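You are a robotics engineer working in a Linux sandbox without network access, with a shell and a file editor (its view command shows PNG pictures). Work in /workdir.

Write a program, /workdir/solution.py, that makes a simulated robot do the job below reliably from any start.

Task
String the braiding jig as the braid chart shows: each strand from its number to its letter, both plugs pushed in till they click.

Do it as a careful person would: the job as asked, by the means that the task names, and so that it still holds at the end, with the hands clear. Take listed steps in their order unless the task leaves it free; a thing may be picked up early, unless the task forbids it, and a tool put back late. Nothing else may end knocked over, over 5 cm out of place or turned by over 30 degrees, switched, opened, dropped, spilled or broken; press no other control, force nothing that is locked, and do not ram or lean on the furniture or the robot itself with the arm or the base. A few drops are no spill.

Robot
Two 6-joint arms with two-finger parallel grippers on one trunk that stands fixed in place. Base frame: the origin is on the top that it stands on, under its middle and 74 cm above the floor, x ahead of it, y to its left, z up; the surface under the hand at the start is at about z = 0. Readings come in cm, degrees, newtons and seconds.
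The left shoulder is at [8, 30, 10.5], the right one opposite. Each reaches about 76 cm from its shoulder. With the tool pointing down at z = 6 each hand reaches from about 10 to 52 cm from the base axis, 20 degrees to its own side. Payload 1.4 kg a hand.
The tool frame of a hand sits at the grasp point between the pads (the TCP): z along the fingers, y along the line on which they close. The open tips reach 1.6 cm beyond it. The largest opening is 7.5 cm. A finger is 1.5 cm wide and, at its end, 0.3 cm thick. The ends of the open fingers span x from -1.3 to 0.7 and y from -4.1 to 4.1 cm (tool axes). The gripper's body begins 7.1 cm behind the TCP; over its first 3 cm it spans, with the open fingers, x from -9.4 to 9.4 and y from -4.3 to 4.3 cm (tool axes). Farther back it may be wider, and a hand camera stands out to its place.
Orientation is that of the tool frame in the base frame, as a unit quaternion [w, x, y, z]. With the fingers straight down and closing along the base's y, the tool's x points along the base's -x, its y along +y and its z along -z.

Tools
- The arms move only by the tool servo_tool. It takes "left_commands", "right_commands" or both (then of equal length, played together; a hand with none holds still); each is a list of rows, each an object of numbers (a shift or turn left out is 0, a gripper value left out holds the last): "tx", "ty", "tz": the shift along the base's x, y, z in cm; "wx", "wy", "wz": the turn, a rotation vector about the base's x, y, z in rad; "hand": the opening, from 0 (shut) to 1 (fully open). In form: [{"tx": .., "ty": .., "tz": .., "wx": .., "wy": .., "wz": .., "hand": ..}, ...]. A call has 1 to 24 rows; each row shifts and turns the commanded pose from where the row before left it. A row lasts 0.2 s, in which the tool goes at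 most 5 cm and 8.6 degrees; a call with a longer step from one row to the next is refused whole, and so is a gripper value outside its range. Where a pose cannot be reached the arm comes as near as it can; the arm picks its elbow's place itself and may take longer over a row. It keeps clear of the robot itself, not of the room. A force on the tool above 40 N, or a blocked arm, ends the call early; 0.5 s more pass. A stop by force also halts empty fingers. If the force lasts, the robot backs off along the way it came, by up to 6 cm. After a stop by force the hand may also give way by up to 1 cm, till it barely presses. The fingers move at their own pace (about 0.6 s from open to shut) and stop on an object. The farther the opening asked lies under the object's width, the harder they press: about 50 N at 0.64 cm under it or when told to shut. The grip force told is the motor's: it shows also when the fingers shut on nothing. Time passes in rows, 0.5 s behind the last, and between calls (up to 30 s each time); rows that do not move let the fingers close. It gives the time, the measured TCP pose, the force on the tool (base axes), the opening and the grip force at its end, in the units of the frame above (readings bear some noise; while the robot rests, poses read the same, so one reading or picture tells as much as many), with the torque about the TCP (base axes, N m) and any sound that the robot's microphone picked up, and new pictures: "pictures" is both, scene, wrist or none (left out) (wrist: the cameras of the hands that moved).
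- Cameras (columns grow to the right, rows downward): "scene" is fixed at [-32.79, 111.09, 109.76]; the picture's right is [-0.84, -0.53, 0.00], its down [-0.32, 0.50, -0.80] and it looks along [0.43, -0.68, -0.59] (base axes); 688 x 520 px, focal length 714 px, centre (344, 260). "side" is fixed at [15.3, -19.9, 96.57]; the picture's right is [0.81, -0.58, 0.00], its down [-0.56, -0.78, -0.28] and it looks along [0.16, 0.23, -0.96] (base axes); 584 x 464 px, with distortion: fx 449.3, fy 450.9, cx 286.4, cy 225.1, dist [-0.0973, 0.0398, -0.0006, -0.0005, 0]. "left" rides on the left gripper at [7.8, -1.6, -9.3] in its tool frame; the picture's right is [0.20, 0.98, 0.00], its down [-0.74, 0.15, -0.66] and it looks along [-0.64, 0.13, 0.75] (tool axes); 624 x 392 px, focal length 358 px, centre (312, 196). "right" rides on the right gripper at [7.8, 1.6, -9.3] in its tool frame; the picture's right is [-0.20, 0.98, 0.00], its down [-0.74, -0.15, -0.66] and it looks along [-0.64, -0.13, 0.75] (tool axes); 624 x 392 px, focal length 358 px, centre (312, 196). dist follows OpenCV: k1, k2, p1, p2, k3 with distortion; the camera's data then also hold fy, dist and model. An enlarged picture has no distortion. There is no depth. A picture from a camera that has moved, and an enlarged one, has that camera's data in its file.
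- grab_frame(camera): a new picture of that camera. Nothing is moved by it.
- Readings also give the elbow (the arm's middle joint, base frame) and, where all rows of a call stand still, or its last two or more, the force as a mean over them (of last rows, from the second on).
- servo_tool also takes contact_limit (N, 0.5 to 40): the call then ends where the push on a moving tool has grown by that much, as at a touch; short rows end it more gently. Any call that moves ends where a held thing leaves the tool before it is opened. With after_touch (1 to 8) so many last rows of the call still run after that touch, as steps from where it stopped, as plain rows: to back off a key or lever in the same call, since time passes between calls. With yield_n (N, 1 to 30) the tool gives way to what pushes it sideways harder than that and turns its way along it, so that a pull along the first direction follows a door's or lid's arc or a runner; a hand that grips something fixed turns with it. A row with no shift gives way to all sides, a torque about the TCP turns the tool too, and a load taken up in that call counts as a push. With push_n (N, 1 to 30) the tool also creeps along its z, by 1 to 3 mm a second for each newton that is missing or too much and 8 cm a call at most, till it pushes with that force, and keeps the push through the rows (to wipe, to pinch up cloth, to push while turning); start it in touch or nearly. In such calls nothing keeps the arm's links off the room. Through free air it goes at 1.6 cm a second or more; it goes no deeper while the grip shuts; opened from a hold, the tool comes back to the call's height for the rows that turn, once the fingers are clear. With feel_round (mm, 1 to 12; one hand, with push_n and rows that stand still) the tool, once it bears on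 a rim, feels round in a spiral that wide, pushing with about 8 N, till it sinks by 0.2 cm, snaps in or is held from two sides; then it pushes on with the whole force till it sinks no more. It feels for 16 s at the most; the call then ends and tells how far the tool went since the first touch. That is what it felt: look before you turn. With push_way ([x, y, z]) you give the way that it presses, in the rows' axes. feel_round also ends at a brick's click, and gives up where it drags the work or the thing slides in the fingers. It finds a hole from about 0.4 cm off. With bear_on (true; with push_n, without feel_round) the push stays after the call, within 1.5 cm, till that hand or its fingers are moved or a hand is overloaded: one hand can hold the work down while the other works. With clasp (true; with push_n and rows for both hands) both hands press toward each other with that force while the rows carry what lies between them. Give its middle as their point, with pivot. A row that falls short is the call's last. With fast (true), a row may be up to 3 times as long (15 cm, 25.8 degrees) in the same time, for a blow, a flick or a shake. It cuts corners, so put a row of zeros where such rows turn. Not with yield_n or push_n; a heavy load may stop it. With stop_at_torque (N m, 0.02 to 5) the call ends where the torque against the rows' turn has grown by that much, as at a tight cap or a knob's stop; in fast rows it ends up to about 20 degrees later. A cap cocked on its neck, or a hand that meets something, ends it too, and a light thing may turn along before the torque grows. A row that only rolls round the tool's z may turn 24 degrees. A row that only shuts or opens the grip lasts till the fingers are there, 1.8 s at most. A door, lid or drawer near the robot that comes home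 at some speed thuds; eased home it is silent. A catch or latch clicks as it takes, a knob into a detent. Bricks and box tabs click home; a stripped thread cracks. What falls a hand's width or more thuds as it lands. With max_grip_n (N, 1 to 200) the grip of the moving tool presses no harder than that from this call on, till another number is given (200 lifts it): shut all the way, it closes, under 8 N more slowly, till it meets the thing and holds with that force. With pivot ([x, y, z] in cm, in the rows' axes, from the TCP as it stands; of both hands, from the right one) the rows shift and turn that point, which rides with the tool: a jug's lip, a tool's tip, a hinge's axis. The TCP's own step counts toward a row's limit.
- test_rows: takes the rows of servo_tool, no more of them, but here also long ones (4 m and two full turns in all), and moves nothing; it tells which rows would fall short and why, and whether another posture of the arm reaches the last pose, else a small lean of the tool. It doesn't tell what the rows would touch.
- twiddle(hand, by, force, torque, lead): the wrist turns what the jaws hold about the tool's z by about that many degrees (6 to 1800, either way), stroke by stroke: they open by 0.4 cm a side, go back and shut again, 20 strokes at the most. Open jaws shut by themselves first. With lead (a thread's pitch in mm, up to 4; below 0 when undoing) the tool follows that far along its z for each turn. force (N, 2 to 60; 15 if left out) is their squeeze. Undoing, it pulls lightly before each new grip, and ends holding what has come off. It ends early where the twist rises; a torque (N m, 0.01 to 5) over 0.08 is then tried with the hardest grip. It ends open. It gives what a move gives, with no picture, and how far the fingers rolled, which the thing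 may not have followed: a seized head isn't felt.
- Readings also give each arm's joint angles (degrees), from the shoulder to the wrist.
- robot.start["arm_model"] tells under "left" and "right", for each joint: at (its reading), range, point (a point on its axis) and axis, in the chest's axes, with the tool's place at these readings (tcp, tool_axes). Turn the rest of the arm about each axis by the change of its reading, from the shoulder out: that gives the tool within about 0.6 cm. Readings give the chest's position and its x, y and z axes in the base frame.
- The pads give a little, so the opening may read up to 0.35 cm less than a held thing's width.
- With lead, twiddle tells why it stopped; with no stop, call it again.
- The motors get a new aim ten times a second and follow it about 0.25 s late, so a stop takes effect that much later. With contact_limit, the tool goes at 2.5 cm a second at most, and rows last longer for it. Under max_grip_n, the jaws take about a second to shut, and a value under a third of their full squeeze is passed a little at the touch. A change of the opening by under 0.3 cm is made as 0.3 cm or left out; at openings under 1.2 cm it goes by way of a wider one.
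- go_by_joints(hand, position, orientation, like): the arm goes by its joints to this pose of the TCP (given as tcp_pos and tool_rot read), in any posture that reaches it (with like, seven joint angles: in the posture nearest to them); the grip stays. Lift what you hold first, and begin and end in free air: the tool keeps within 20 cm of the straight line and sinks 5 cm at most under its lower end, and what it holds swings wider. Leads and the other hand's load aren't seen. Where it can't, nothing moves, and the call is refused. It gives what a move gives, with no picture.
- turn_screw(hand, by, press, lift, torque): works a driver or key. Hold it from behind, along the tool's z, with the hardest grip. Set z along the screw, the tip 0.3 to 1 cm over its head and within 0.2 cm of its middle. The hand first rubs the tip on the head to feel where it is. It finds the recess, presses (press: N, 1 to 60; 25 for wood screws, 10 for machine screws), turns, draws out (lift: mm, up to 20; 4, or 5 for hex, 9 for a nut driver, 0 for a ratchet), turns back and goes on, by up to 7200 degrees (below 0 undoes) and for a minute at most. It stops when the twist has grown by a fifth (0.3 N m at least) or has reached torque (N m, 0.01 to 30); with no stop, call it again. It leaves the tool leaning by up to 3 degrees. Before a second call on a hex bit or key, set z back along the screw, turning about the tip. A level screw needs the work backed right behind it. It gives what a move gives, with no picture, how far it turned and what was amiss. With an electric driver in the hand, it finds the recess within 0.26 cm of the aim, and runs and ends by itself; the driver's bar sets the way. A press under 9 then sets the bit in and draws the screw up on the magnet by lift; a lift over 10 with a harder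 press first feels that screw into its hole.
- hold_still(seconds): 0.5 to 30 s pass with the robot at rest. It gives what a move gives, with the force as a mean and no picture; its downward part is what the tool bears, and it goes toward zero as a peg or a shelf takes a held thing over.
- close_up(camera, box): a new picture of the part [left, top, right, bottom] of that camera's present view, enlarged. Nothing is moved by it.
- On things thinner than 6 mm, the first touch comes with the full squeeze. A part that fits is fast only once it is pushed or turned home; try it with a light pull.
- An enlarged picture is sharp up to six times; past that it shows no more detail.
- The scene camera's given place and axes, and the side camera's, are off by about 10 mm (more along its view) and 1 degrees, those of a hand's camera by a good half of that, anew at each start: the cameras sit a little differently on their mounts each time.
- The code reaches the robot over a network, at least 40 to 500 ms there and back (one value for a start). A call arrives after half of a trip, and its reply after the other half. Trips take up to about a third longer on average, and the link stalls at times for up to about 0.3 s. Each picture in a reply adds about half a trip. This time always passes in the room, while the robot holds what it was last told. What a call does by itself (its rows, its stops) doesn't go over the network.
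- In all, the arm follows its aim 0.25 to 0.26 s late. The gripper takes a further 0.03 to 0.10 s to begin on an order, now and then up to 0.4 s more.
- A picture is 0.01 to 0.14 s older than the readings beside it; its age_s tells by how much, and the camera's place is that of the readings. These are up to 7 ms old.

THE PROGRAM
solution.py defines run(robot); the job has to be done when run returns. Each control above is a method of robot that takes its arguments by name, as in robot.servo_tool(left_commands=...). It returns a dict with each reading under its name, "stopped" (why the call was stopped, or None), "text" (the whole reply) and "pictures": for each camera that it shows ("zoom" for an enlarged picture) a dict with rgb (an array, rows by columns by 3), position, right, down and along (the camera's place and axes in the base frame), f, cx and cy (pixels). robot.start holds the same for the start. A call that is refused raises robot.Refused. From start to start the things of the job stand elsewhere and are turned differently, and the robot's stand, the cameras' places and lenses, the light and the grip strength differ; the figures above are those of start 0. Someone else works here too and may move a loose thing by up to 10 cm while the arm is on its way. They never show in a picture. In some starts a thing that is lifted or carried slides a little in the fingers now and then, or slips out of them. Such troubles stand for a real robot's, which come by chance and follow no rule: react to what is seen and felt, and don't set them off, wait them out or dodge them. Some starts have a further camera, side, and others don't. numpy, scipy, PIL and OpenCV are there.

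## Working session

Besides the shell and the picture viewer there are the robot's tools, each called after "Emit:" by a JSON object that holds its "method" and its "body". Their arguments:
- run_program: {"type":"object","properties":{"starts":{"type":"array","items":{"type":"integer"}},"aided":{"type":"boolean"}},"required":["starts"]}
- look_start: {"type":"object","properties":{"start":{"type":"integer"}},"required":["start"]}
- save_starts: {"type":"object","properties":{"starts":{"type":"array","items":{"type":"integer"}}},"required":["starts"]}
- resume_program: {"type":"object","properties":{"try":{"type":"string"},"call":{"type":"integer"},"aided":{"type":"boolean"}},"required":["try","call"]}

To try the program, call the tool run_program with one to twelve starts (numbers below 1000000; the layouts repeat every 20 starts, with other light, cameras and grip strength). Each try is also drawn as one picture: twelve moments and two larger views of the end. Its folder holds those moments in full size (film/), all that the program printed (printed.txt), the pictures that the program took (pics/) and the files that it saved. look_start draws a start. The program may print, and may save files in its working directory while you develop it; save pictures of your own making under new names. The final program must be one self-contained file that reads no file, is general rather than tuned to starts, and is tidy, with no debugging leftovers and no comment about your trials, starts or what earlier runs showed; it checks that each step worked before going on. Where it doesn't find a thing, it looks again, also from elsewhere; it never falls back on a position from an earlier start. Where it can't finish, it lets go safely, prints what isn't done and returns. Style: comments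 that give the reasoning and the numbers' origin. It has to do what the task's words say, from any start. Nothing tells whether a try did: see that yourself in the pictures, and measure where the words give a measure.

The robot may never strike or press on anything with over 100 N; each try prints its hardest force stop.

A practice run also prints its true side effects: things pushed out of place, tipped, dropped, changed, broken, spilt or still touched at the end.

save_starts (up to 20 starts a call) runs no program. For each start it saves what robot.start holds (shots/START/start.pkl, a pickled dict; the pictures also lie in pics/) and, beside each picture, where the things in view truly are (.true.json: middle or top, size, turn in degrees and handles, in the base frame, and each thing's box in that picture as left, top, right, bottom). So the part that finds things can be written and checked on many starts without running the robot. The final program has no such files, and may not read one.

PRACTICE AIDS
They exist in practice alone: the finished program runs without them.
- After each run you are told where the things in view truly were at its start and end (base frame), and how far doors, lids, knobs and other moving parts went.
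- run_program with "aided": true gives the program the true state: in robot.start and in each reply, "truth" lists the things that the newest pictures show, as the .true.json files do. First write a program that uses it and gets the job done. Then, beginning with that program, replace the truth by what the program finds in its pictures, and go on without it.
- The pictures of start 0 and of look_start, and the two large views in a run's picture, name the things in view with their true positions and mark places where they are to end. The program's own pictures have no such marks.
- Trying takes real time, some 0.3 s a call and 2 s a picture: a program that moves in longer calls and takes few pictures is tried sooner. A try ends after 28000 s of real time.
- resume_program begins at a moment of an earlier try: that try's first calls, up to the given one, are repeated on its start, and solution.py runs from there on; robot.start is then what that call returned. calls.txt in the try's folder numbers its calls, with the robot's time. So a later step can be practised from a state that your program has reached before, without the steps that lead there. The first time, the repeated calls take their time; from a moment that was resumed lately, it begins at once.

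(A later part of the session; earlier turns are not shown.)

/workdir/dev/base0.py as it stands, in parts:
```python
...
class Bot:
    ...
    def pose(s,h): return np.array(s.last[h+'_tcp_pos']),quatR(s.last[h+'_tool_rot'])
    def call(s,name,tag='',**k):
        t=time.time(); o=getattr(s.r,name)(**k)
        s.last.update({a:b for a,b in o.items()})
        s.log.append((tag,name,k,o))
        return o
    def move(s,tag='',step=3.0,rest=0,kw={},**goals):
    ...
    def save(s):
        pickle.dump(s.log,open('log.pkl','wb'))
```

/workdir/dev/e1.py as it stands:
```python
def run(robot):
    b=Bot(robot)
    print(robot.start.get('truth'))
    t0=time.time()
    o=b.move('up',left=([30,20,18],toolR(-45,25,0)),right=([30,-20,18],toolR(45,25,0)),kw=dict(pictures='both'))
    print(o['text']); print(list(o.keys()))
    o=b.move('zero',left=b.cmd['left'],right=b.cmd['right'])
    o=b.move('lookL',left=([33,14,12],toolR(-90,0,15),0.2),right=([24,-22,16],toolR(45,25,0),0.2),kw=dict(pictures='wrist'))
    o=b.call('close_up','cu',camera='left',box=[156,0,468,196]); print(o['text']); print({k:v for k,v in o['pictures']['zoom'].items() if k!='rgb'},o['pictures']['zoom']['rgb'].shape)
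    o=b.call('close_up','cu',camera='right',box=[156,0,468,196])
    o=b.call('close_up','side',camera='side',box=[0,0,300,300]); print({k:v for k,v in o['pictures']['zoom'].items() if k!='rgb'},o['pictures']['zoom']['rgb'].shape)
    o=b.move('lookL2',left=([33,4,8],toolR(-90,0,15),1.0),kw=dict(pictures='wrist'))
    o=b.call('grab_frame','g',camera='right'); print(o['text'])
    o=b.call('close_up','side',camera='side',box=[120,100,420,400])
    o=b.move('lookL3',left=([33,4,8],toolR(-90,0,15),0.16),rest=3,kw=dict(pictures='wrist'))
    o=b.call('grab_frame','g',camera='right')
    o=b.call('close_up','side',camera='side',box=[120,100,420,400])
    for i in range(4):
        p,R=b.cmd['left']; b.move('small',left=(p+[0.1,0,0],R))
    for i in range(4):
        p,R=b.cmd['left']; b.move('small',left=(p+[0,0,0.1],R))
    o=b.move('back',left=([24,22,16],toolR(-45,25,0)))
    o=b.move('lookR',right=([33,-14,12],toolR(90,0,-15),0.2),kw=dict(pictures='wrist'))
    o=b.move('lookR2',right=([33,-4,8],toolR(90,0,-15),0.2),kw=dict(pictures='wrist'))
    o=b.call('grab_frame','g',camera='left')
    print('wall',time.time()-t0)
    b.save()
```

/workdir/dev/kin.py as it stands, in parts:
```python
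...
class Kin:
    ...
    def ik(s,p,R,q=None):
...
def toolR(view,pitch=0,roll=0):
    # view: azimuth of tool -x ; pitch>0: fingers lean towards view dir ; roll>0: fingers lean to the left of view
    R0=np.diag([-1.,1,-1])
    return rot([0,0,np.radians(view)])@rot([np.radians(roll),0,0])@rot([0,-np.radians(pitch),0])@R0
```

```bash
cd /workdir; ls runs/002_start11 runs/002_start11/pics | head -80 | tr '\n' ' '; cat runs/002_start11/calls.txt | cut -c1-150; grep -v '^\[{' runs/002_start11/printed.txt | head -32 | cut -c1-200
```

```text
runs/002_start11: calls.txt film film.png log.pkl pics printed.txt solution.py  runs/002_start11/pics: 000_left.json 000_left.png 000_right.json 000_right.png 000_scene.json 000_scene.png 000_side.json 000_side.png 001_left.json 001_left.png 001_right.json 001_right.png 001_scene.json 001_scene.png 003_left.json 003_left.png 003_right.json 003_right.png 004_zoom.json 004_zoom.png 005_zoom.json 005_zoom.png 006_zoom.json 006_zoom.png 007_left.json 007_left.png 009_right.json 009_right.png 010_zoom.json 010_zoom.png 011_left.json 011_left.png 012_right.json 012_right.png 013_zoom.json 013_zoom.png 025_right.json 025_right.png 026_right.json 026_right.png 028_left.json 028_left.png 1 2.0 s servo_tool
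2 3.3 s servo_tool
3 5.4 s servo_tool
4 5.8 s close_up
5 6.1 s close_up
6 6.4 s close_up
7 8.0 s servo_tool
8 8.2 s grab_frame
9 8.6 s close_up
10 10.6 s servo_tool
11 10.9 s grab_frame
12 11.2 s close_up
13 12.2 s servo_tool
14 13.2 s servo_tool
15 14.1 s servo_tool
16 14.9 s servo_tool
17 15.8 s servo_tool
18 16.8 s servo_tool
19 17.7 s servo_tool
20 18.6 s servo_tool
21 20.9 s servo_tool
22 23.2 s servo_tool
23 24.8 s servo_tool
24 25.1 s grab_frame
up left t 2.0 err [0.02 0.31 0.06] [0.14 0.53 0.84] F [-0.3, 0.8, 0.4] w 7.5 0.1 None
up right t 2.0 err [ 0.06 -0.08 -0.02] [-0.24  0.34 -0.62] F [1.6, -0.3, 1.3] w 7.5 0.0 None
clock: 2.0
left_tcp_pos: [30.02, 20.31, 18.06]
left_tool_rot: [0.196, 0.367, 0.906, -0.082]
left_ft_force: [-0.3, 0.8, 0.4]
left_torque: [0.05, -0.01, 0.05]
left_gripper_width: 7.5
left_grip_force: 0.1
left_joint angles: [19.1, -13.4, 0.0, 104.2, 66.9, 79.7, -23.0]
left_elbow: [2.11, 31.3, 36.21]
right_tcp_pos: [30.06, -20.08, 17.98]
right_tool_rot: [0.197, -0.369, 0.905, 0.081]
right_ft_force: [1.6, -0.3, 1.3]
right_torque: [-0.07, 0.02, -0.01]
right_gripper_width: 7.5
right_grip_force: 0.0
right_joint angles: [19.7, -13.4, 0.0, 104.3, 66.5, 79.9, -22.7]
right_elbow: [2.1, -31.39, 36.21]
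left joints allow a turn about the tool's z of: [100.0, -150.0]
right joints allow a turn about the tool's z of: [150.0, -100.0]
chest position: [-0.0, 0.01, 10.51]
chest axes: [[1.0, 0.0, 0.0], [0.0, 1.0, 0.0], [0.0, 0.0, 1.0]]
['stopped', 'text', 'clock', 'left_tcp_pos', 'left_tool_rot', 'left_ft_force', 'left_torque', 'left_gripper_width', 'left_grip_force', 'left_joint angles', 'left_elbow', 'right_tcp_pos', 'right_tool_r
zero left t 3.3 err [0.01 0.31 0.06] [0.14 0.53 0.84] F [0.5, 0.2, 0.3] w 7.5 0.0 None
zero right t 3.3 err [ 0.05 -0.08 -0.03] [-0.24  0.34 -0.62] F [1.5, 0.7, 0.5] w 7.5 0.0 None
lookL left t 5.4 err [-0.31  0.32  0.07] [-0.41  0.37  0.6 ] F [-1.3, 1.6, -0.4] w 1.5 0.0 None
lookL right t 5.4 err [0.43 0.09 0.17] [ 0.23 -0.96  0.28] F [0.1, 0.5, 0.8] w 1.46 0.1 None
2.00 times; it has an f, cx and cy of its own
{'position': array([28.71, 22.12, 20.6 ]), 'right': array([0.95, 0.21, 0.24]), 'down': array([-0.01, -0.73,  0.68]), 'along': array([ 0.32, -0.65, -0.69]), 'f': 715.7, 'cx': 312.0, 'cy': 392.0, 'age_s
{'position': array([28.63, 78.89, 33.92]), 'right': array([-1.  ,  0.04,  0.  ]), 'down': array([ 0.01,  0.3 , -0.95]), 'along': array([-0.04, -0.95, -0.3 ]), 'f': 859.2, 'cx': 474.2, 'cy': 347.3, 'ag
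lookL2 left t 8.0 err [-0.27  0.46  0.05] [-0.    0.87 -0.  ] F [-0.6, 2.6, -0.5] w 7.5 0.1 None
```

```bash
cd /workdir/dev; cat > mont.py <<'E'
import sys
from PIL import Image, ImageDraw
def mont(files,out,cols=2,scale=1.0):
    ims=[Image.open(f).convert('RGB') for f in files]
    w=int(max(i.width for i in ims)*scale);h=int(max(i.height for i in ims)*scale)
    M=Image.new('RGB',(w*cols,h*((len(ims)+cols-1)//cols)))
    for k,(f,i) in enumerate(zip(files,ims)):
        i=i.resize((int(i.width*scale),int(i.height*scale)),Image.LANCZOS)
        ImageDraw.Draw(i).text((3,3),f.split('/')[-1][:-4],fill=(255,255,0)); M.paste(i,((k%cols)*w,(k//cols)*h))
    M.save(out)
if __name__=='__main__':
    import glob
    d=glob.glob(f'/workdir/runs/{sys.argv[1]}*')[0]
    fs=[]
    for a in sys.argv[4:]:
        fs+=sorted(glob.glob(f'{d}/pics/{a}*.png')) if a[0].isdigit() else sorted(glob.glob(f'{d}/{a}'))
    mont(fs,'/workdir/tmp/m.png',int(sys.argv[2]),float(sys.argv[3]))
E
python3 mont.py 002 3 1 001_left 003_left 003_right 007 009 010 011 012 013
```

```text
(no output)
```

View /workdir/tmp/m.png

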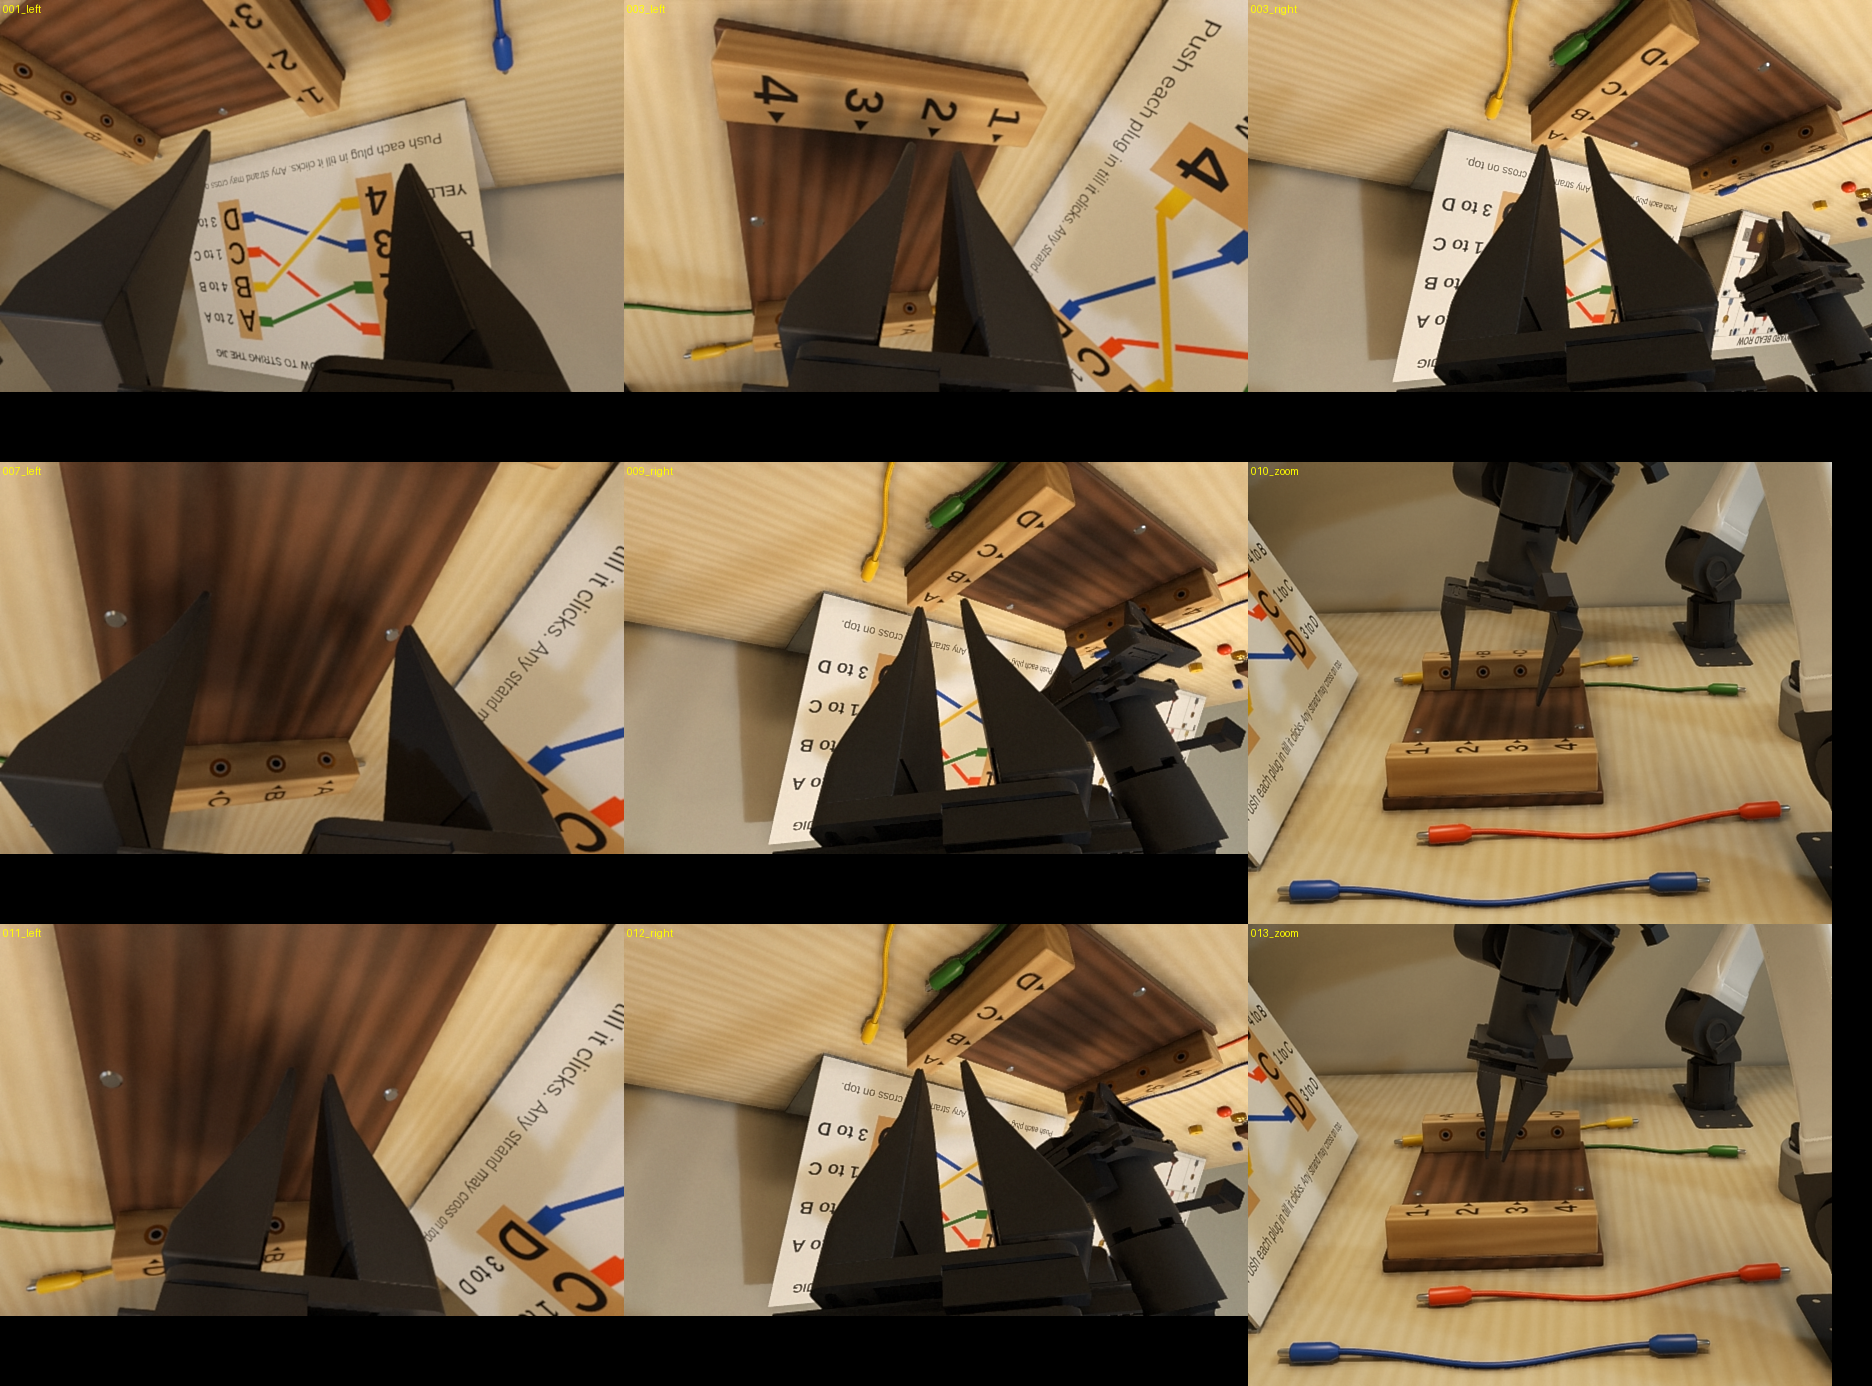

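```bash
cd /workdir/dev; cat > cover.py <<'E'
from kin import *
import pickle,cv2
np.set_printoptions(precision=1,suppress=True,linewidth=150)
S=[pickle.load(open(f'../shots/{i}/start.pkl','rb')) for i in range(20)]
K=Kin(S[0],'left')
dark=np.mean([s['pictures']['left']['rgb'].max(2)<70 for s in S],0)>0.7
s=S[0];p=s['pictures']['left'];q=s['left_tool_rot'];Rt=Rot.from_quat([q[1],q[2],q[3],q[0]]).as_matrix()
cp=Rt.T@(p['position']-np.array(s['left_tcp_pos']));cR=Rt.T@np.c_[p['right'],p['down'],p['along']]
print(cp,cR.round(3).tolist())
def cover(pos,view,pitch,roll):
    R=toolR(view,pitch,roll);q,e,m=K.ik(np.array(pos,float),R)
    c=np.array(pos)+R@cp;C=R@cR
    print(pos,view,pitch,roll,'q',np.degrees(q),'err %.1f mar %.0f'%(e,m.min()),'cam',c,'axis',C[:,2])
    X,Y=np.meshgrid(np.arange(65,0,-.25),np.arange(45,-25,-.25),indexing='ij')
    P=(np.stack([X,Y,0*X],-1)-c)@C
    u=312+357.8*P[...,0]/P[...,2];v=196+357.8*P[...,1]/P[...,2]
    ok=(P[...,2]>0)&(u>0)&(u<623)&(v>0)&(v<391)
    ok[ok]=~dark[v[ok].astype(int),u[ok].astype(int)]
    im=np.dstack([ok*200+30]*3).astype(np.uint8)
    for i in range(20):
        import glob,json
        for f in glob.glob(f'../shots/{i}/pics/*.true.json'):
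            for t in json.load(open(f))['things']:
                if 'plug' in t['name']:
                    x,y,_=t['centre']; cv2.circle(im,(int((45-abs(y))*4),int((65-x)*4)),2,(0,0,255),-1)
    cv2.rectangle(im,(int((45-13)*4),int((65-45)*4)),(int((45+13)*4),int((65-28)*4)),(255,0,0),1)
    cv2.putText(im,f'{pos} {view} {pitch} {roll}',(2,12),0,0.4,(0,200,0),1)
    return im
if __name__=='__main__':
    L=[((32,24,28),-90,-30,30),((26,24,30),-90,-35,25),((20,22,22),-100,-35,15),((34,20,30),-110,-40,35),((30,14,26),-100,-25,25),((28,10,20),-120,-30,15),((25,18,34),-115,-45,25),((30,24,36),-110,-40,40)]
    ims=[cover(*a) for a in L]
    cv2.imwrite('../tmp/m.png',np.vstack([np.hstack(ims[:4]),np.hstack(ims[4:])]))
E
python3 cover.py
```

```text
[ 7.8 -1.7 -9.3] [[0.201, -0.738, -0.644], [0.98, 0.152, 0.132], [0.0, -0.657, 0.754]]
(32, 24, 28) -90 -30 30 q [ 42.4   3.3  79.3  98.7 131.4 -38.9] err 0.0 mar -11 cam [24.6 26.1 37.5] axis [ 0.6 -0.2 -0.8]
(26, 24, 30) -90 -35 25 q [ 51.4   3.6  76.2 117.6 128.9 -24.4] err 0.0 mar -30 cam [19.4 25.1 40.2] axis [ 0.5 -0.1 -0.8]
(20, 22, 22) -100 -35 15 q [ 66.6  -3.7 101.6 106.7 119.5 -22.1] err 0.0 mar -19 cam [15.5 23.9 33.2] axis [ 0.4 -0.2 -0.9]
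(34, 20, 30) -110 -40 35 q [ 50.1   2.9  80.9  90.9 141.  -49.4] err 0.0 mar -3 cam [26.2 22.9 39. ] axis [ 0.6 -0.2 -0.7]
(30, 14, 26) -100 -25 25 q [ 57.4  12.3  70.4 100.9 124.6 -35.9] err 0.0 mar -13 cam [24.2 18.2 35.9] axis [ 0.5 -0.4 -0.8]
(28, 10, 20) -120 -30 15 q [ 65.5  12.4  85.   90.  122.5 -48.3] err 0.0 mar -2 cam [25.  14.2 31.1] axis [ 0.2 -0.3 -0.9]
(25, 18, 34) -115 -45 25 q [ 68.6   9.8  65.3 127.9 135.9 -26.1] err 0.0 mar -40 cam [18.5 19.9 44.2] axis [ 0.5 -0.2 -0.8]
(30, 24, 36) -110 -40 40 q [ 52.3  -5.   74.7 103.2 143.8 -46.2] err 0.0 mar -15 cam [21.5 27.1 44.2] axis [ 0.7 -0.3 -0.7]
```

View /workdir/tmp/m.png

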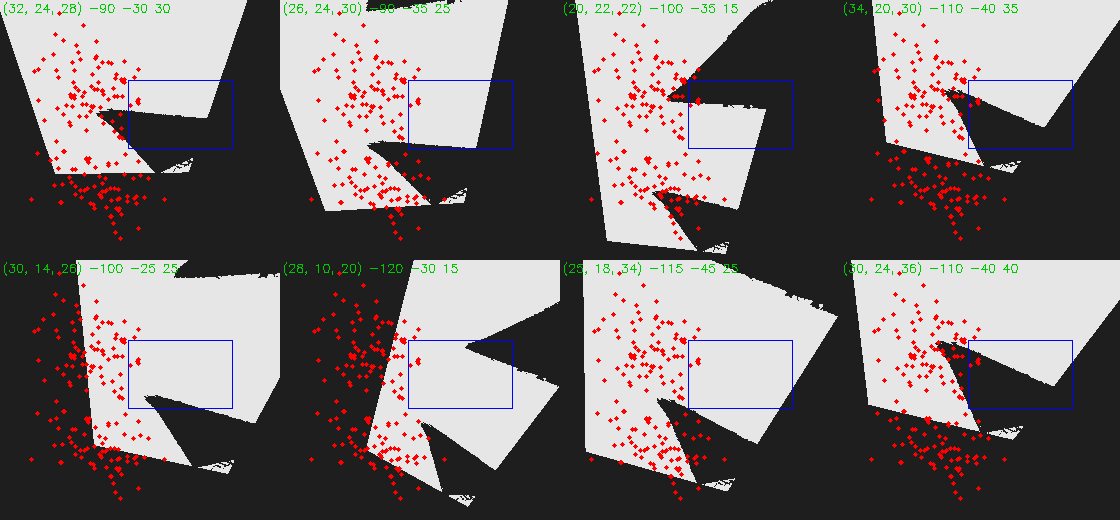

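```bash
cd /workdir/dev; cat > cover2.py <<'E'
from cover import *
from scipy.optimize import differential_evolution
dd=cv2.dilate(dark.astype(np.uint8),np.ones((15,15)))>0
def grid(x0,x1,y0,y1,z=0): 
    X,Y=np.meshgrid(np.arange(x0,x1+.1,2),np.arange(y0,y1+.1,2)); return np.c_[X.ravel(),Y.ravel(),0*X.ravel()+z]
def best(G,name,zmax=45):
    def f(a):
        pos=a[:3];R=toolR(*a[3:]);c=pos+R@cp;C=R@cR
        P=(G-c)@C;u=312+357.8*P[:,0]/P[:,2];v=196+357.8*P[:,1]/P[:,2]
        ok=(P[:,2]>0)&(u>8)&(u<615)&(v>8)&(v<384);ok[ok]=~dd[v[ok].astype(int),u[ok].astype(int)]
        d=np.linalg.norm(G-c,axis=1);res=np.mean(d/np.sqrt(max(c[2],1)/d))
        return -ok.mean()+res/400
    def g(a):
        q,e,m=K.ik(a[:3],toolR(*a[3:]));return f(a)+max(0,8-m.min())*0.03+min(e,1)
    r=differential_evolution(g,[(16,44),(6,36),(12,zmax),(-130,60),(-50,40),(-40,40)],maxiter=35,popsize=8,seed=1,polish=False)
    a=r.x.round();print(name,f(a));return cover(tuple(int(v) for v in a[:3]),*[int(v) for v in a[3:]])
ims=[best(grid(4,62,4,38),'all'),best(grid(4,40,4,38),'near'),best(grid(28,62,4,38),'far'),best(grid(24,50,-20,20,3),'jig')]
cv2.imwrite('../tmp/m.png',np.hstack(ims))
E
time python3 cover2.py
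```

```text
[ 7.8 -1.7 -9.3] [[0.201, -0.738, -0.644], [0.98, 0.152, 0.132], [0.0, -0.657, 0.754]]
all -0.6670534981667366
(18, 10, 26) 60 -5 -28 q [ 53.3 -29.4 101.3  80.3  96.  110.5] err 0.0 mar 7 cam [11.8  5.6 35.6] axis [ 0.5  0.4 -0.8]
near -0.7142174309803762
(18, 10, 22) 58 -7 -18 q [ 46.9 -25.3 106.2  79.9  87.8 104.2] err 0.0 mar 8 cam [13.2  5.2 32.2] axis [ 0.4  0.4 -0.8]
far -0.817094993486916
(24, 31, 21) -121 -41 40 q [ 56.4 -45.2 134.2  75.8 143.2 -56.7] err 0.0 mar 12 cam [16.1 35.5 29.2] axis [ 0.6 -0.4 -0.7]
jig -0.8545607199781943
(18, 9, 16) -25 35 -7 q [ 66.  -28.  121.5  55.  107.5  38.3] err 0.0 mar 33 cam [ 6.8 12.8 19.3] axis [ 0.9 -0.3 -0.3]
real	0m20.406s
user	0m20.299s
sys	0m0.228s
```

View /workdir/tmp/m.png

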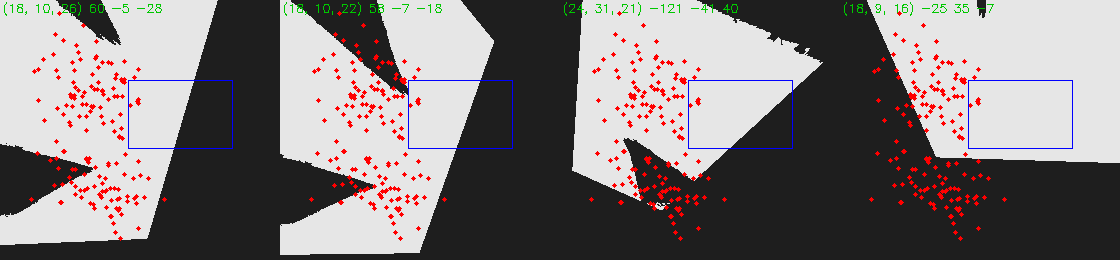

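```bash
cd /workdir/dev; cat > e2.py <<'E'
def rows_to(b,h,p,R):
    p0,R0=b.cmd[h]; return [dict(zip(('tx','ty','tz','wx','wy','wz'),map(float,np.r_[np.array(p)-p0,Rot.from_matrix(R@R0.T).as_rotvec()])))]
def plugs(o,c): return [t for t in o['truth'] if t['name']==c+' cord plug']
def touch(b,h,d=3.0,lim=5):
    o=b.call('servo_tool','touch',**{h+'_commands':[{'tz':-d/12}]*12},contact_limit=lim)
    print('touch',o['stopped'],o[h+'_tcp_pos'],o[h+'_ft_force'],o['clock']); 
    print([l for l in o['text'].split('\n') if ':' not in l or 'stop' in l])
    b.cmd[h]=(np.r_[b.cmd[h][0][:2],b.pose(h)[0][2]],b.cmd[h][1])
def side(b,box=[60,100,460,420]): return b.call('close_up','side',camera='side',box=box)
def run(robot):
    b=Bot(robot)
    for x,y in [(19.4,27.1),(16,26),(14,30),(16,30),(18,30),(15,37),(13,22)]:
        for pitch in (0,-15,-30):
            o=robot.test_rows(left_commands=rows_to(b,'left',[x,y,2.0],toolR(0,pitch,0)))
            print(x,y,pitch,o['text'][:230].replace('\n',' '))
    t=min(plugs(robot.start,'orange'),key=lambda t:t['centre'][0]); az=t['yaw']+90
    c=np.array(t['centre']); u=np.array([np.cos(np.radians(az)),np.sin(np.radians(az)),0])
    R=toolR(az,0,0); g=c+0.1*u
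    b.move('hover',left=(g+[0,0,5],R,0.45),kw=dict(pictures='wrist'))
    b.move('down',left=(g+[0,0,2],R,0.45),kw=dict(pictures='wrist'))
    touch(b,'left')
    p=b.cmd['left'][0]
    b.move('up',left=(p+[0,0,0.1],R),kw=dict(pictures='wrist'))
    b.move('shut',left=(p+[0,0,0.1],R,0.0),kw=dict(pictures='wrist'))
    b.call('close_up','cu',camera='left',box=[220,60,420,186])
    b.move('lift',left=(p+[4,0,12],R),kw=dict(pictures='wrist'));side(b)
    b.call('close_up','cu',camera='left',box=[220,60,420,186])
    b.move('lift2',step=1.5,left=([18,14,27],toolR(25,-20,-45)),kw=dict(pictures='wrist'));o=side(b,[0,0,584,464]);print(plugs(o,'orange'))
    b.move('over',step=1.0,left=([16,-3,27],toolR(25,-20,-50)));o=side(b,[0,0,584,464]);print(plugs(o,'orange'))
    b.call('hold_still','',seconds=1);o=side(b,[0,0,584,464]);print(plugs(o,'orange'))
    b.move('lay1',step=1.0,left=([17,4,18],toolR(-20,0,-25)));o=side(b,[0,0,584,464]);print(plugs(o,'orange'))
    b.move('lay2',step=1.0,left=([20,16,8],toolR(-90,0,0)),kw=dict(pictures='wrist'));o=side(b,[0,0,584,464]);print(plugs(o,'orange'))
    b.save()
E
cat base0.py e2.py > ../solution.py
```

```text
(no output)
```

Emit:
{"method": "run_program", "body": {"starts": [11], "aided": true}}

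```text
start 11: the program ran to its end; ended at 33 s after 40 calls; force stops 0; side effects: strand orange a is still touched; picture: runs/003_start11/film.png
truly, at the start (base frame, cm): orange strand middle [23.5, 19.0, 0.4]; orange cord plug middle [11.0, 17.3, 0.7], turned -85.0 degrees; orange cord plug middle [36.0, 19.6, 0.7], turned -85.0 degrees; green strand middle [20.3, -13.1, 0.4]; green cord plug middle [8.0, -10.3, 0.7], turned -100.0 degrees; green cord plug middle [32.8, -14.7, 0.7], turned -100.0 degrees; blue strand middle [31.9, 27.5, 0.4]; blue cord plug middle [19.4, 27.1, 0.7], turned -91.0 degrees; blue cord plug middle [44.5, 26.7, 0.7], turned -91.0 degrees; yellow strand middle [30.8, -19.5, 0.4]; yellow cord plug middle [18.3, -21.4, 0.7], turned -79.0 degrees; yellow cord plug middle [43.0, -16.6, 0.7], turned -79.0 degrees; round bead middle [32.5, 43.5, 0.9], turned -73.0 degrees; hex bead middle [39.5, 50.5, 0.8], turned -39.0 degrees; braid chart middle [58.8, 2.2, 13.3], turned -89.0 degrees; bead leaflet middle [58.9, 61.5, 13.3], turned -90.0 degrees
truly, at the end (base frame, cm): orange strand middle [19.2, 4.6, 3.6]; orange cord plug middle [19.3, 17.0, 4.0], turned -177.0 degrees; orange cord plug middle [15.7, -6.9, 1.0], turned 159.0 degrees; green strand middle [20.3, -13.1, 0.4]; green cord plug middle [8.0, -10.3, 0.7], turned -100.0 degrees; green cord plug middle [32.8, -14.7, 0.7], turned -100.0 degrees; blue strand middle [31.9, 27.5, 0.4]; blue cord plug middle [19.4, 27.1, 0.7], turned -91.0 degrees; blue cord plug middle [44.5, 26.7, 0.7], turned -91.0 degrees; yellow strand middle [30.8, -19.5, 0.4]; yellow cord plug middle [18.3, -21.4, 0.7], turned -79.0 degrees; yellow cord plug middle [43.0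, -16.6, 0.7], turned -79.0 degrees; hex bead middle [25.5, 43.5, 0.8], turned -5.0 degrees; round bead middle [32.5, 43.5, 0.9], turned -73.0 degrees; round bead middle [25.5, 50.5, 0.9], turned 29.0 degrees; brass stopper middle [32.5, 50.5, 0.8], turned 90.0 degrees
0.6 ] [-0.59  0.32 -0.07] F [0.6, -0.5, 1.7] w 3.41 0.0 None
touch stopped in row 8 (left hand): the force on the tool changed by as much as was asked; the commanded pose now lies on the row's line, as far along as the tool got [11.26, 17.31, 1.75] [0.0, 0.2, 1.6] 10.9
["stopped in row 8 (left hand): the force on the tool changed by as much as was asked; the commanded pose now lies on the row's line, as far along as the tool got"]
up left t 11.8 err [ 0.07  0.06 -0.06] [-0.36  0.44  0.16] F [-0.1, -1.0, -0.9] w 3.41 0.1 None
shut left t 13.0 err [ 0.12  0.03 -0.04] [-0.59  0.43  0.16] F [0.7, 0.7, -0.4] w 1.18 56.0 None
lift left t 15.1 err [-0.03  0.1  -0.26] [-0.36  0.33 -0.07] F [-1.5, 0.0, -0.6] w 1.18 56.1 None
lift2 left t 18.3 err [-0.47  0.87 -3.33] [10.57 -1.34 -1.99] F [-0.8, -0.6, -1.5] w 1.18 56.3 None
[{'name': 'orange cord plug', 'centre': [17.3, 14.2, 23.1], 'size': [1.3, 1.3, 4.2], 'yaw': -69.0, 'tilt': 102, 'foot_top_z': [21.8, 24.4]}, {'name': 'orange cord plug', 'centre': [26.2, 15.7, 2.1], 'size': [1.3, 1.3, 4.2], 'yaw': -45.0, 'tilt': 2, 'foot_top_z': [0.0, 4.2]}]
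over left t 23.1 err [-0.57  1.2  -3.29] [10.3  -1.06 -2.03] F [-0.6, 1.5, -1.7] w 1.18 55.5 None
[{'name': 'orange cord plug', 'centre': [15.0, -2.4, 22.8], 'size': [1.3, 1.3, 4.2], 'yaw': -70.0, 'tilt': 101, 'foot_top_z': [21.5, 24.1]}, {'name': 'orange cord plug', 'centre': [23.0, 0.4, 2.0], 'size': [1.3, 1.3, 4.2], 'yaw': -44.0, 'tilt': 12, 'foot_top_z': [-0.2, 4.2]}]
[{'name': 'orange cord plug', 'centre': [15.0, -2.4, 22.8], 'size': [1.3, 1.3, 4.2], 'yaw': -70.0, 'tilt': 101, 'foot_top_z': [21.5, 24.2]}, {'name': 'orange cord plug', 'centre': [23.0, 0.4, 2.0], 'size': [1.3, 1.3, 4.2], 'yaw': -44.0, 'tilt': 12, 'foot_top_z': [-0.2, 4.2]}]
lay1 left t 28.6 err [-0.25  0.77 -2.6 ] [ 6.94 -6.09 -0.72] F [-0.5, 0.7, 1.0] w 1.18 56.0 None
[{'name': 'orange cord plug', 'centre': [16.3, 4.4, 14.3], 'size': [1.3, 1.3, 4.2], 'yaw': -108.0, 'tilt': 87, 'foot_top_z': [13.4, 15.1]}, {'name': 'orange cord plug', 'centre': [21.8, 2.4, 1.0], 'size': [1.3, 1.3, 4.2], 'yaw': -104.0, 'tilt': 66, 'foot_top_z': [-0.5, 2.6]}]
lay2 left t 32.8 err [-0.25  0.74 -2.76] [-2.19 -8.84 -1.3 ] F [0.9, -0.6, 0.7] w 1.18 56.0 None
[{'name': 'orange cord plug', 'centre': [19.3, 17.0, 4.0], 'size': [1.3, 1.3, 4.2], 'yaw': -177.0, 'tilt': 87, 'foot_top_z': [3.1, 4.9]}, {'name': 'orange cord plug', 'centre': [16.6, -5.9, 1.0], 'size': [1.3, 1.3, 4.2], 'yaw': 154.0, 'tilt': 66, 'foot_top_z': [-0.7, 2.7]}]
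```

```bash
cd /workdir/dev; head -22 ../runs/003*/printed.txt | cut -c1-250; ls ../runs/003*/pics | grep png | tr '\n' ' '; python3 - <<'E'
import pickle,glob
for t,n,k,o in pickle.load(open(glob.glob('../runs/003*/log.pkl')[0],'rb')):
    if t in('lift2','over','lay1'): print(t,o['left_joint angles'],[l for l in o['text'].split('\n') if not l.startswith(('left_','right_','chest','clock'))])
E
python3 mont.py 003 4 0.7 0[2-4]
```

```text
19.4 27.1 0 left hand would fall short: row 1 (row 1: the arm would meet the robot's body; short by 0.4 cm and 0.0 degrees; no clear posture reaches the last pose from here; it does with the tool turned by [0.0, 15.0, 0.0] degrees about the b
19.4 27.1 -15 every row is in reach
19.4 27.1 -30 every row is in reach
16 26 0 left hand would fall short: row 1 (row 1: the arm would meet the robot's body; short by 1.6 cm and 0.0 degrees; no clear posture reaches the last pose from here; it does with the tool turned by [0.0, 15.0, 0.0] degrees about the b
16 26 -15 every row is in reach
16 26 -30 every row is in reach
14 30 0 left hand would fall short: row 1 (row 1: the arm would meet the robot's body; short by 7.8 cm and 0.0 degrees; no clear posture reaches the last pose from here)
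14 30 -15 left hand would fall short: row 1 (row 1: the arm would meet the robot's body; short by 5.5 cm and 2.0 degrees; no clear posture reaches the last pose from here; it does with the tool turned by [0.0, 30.0, 0.0] degrees about the b
14 30 -30 left hand would fall short: row 1 (row 1: the arm would meet the robot's body; short by 2.6 cm and 3.0 degrees; no clear posture reaches the last pose from here; it does with the tool turned by [0.0, 15.0, 0.0] degrees about the b
16 30 0 left hand would fall short: row 1 (row 1: the arm would meet the robot's body; short by 5.9 cm and 0.0 degrees; no clear posture reaches the last pose from here; it does with the tool turned by [21.0, 21.0, 0.0] degrees about the 
16 30 -15 left hand would fall short: row 1 (row 1: the arm would meet the robot's body; short by 3.5 cm and 2.0 degrees; no clear posture reaches the last pose from here; it does with the tool turned by [-20.0, 21.0, 5.0] degrees about the
16 30 -30 every row is in reach
18 30 0 left hand would fall short: row 1 (row 1: the arm would meet the robot's body; short by 4.2 cm and 0.0 degrees; no clear posture reaches the last pose from here; it does with the tool turned by [0.0, 30.0, 0.0] degrees about the b
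18 30 -15 left hand would fall short: row 1 (row 1: the arm would meet the robot's body; short by 1.5 cm and 1.0 degrees; no clear posture reaches the last pose from here; it does with the tool turned by [-10.0, 11.0, 3.0] degrees about the
18 30 -30 every row is in reach
15 37 0 left hand would fall short: row 1 (row 1: the arm would meet the robot's body; short by 6.5 cm and 0.0 degrees; no clear posture reaches the last pose from here; it does with the tool turned by [-15.0, 0.0, 0.0] degrees about the 
15 37 -15 left hand would fall short: row 1 (row 1: the arm would meet the robot's body; short by 3.7 cm and 2.0 degrees; no clear posture reaches the last pose from here; it does with the tool turned by [-14.0, 0.0, 4.0] degrees about the 
15 37 -30 every row is in reach
13 22 0 every row is in reach
13 22 -15 every row is in reach
13 22 -30 every row is in reach
hover left t 7.6 err [ 0.28 -0.02  0.32] [-0.36  0.44 -0.07] F [0.8, 0.2, 0.9] w 3.41 0.1 None
000_left.png 000_right.png 000_scene.png 000_side.png 022_left.png 024_left.png 026_left.png 027_left.png 029_zoom.png 030_left.png 031_zoom.png 032_zoom.png 033_left.png 035_zoom.png 037_zoom.png 040_zoom.png 042_zoom.png 043_left.png 045_zoom.png lift2 [14.3, -22.2, 0.0, 106.5, 87.4, 53.1, 31.3] ['left hand out of reach, approached as far as the arm can: row 9 (row 9: joint 4 at its end (1 is at the shoulder); short by 1.5 cm and 5.0 degrees)', "left joints allow a turn about the tool's z of: [170.0, 0.0]"]
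over [54.7, -14.9, 0.0, 106.9, 51.7, 66.0, 75.9] ["left joints allow a turn about the tool's z of: [210.0, -40.0]"]
lay1 [54.7, -3.5, 0.0, 102.8, 68.7, 78.2, 34.5] ["left joints allow a turn about the tool's z of: [160.0, -80.0]"]
```

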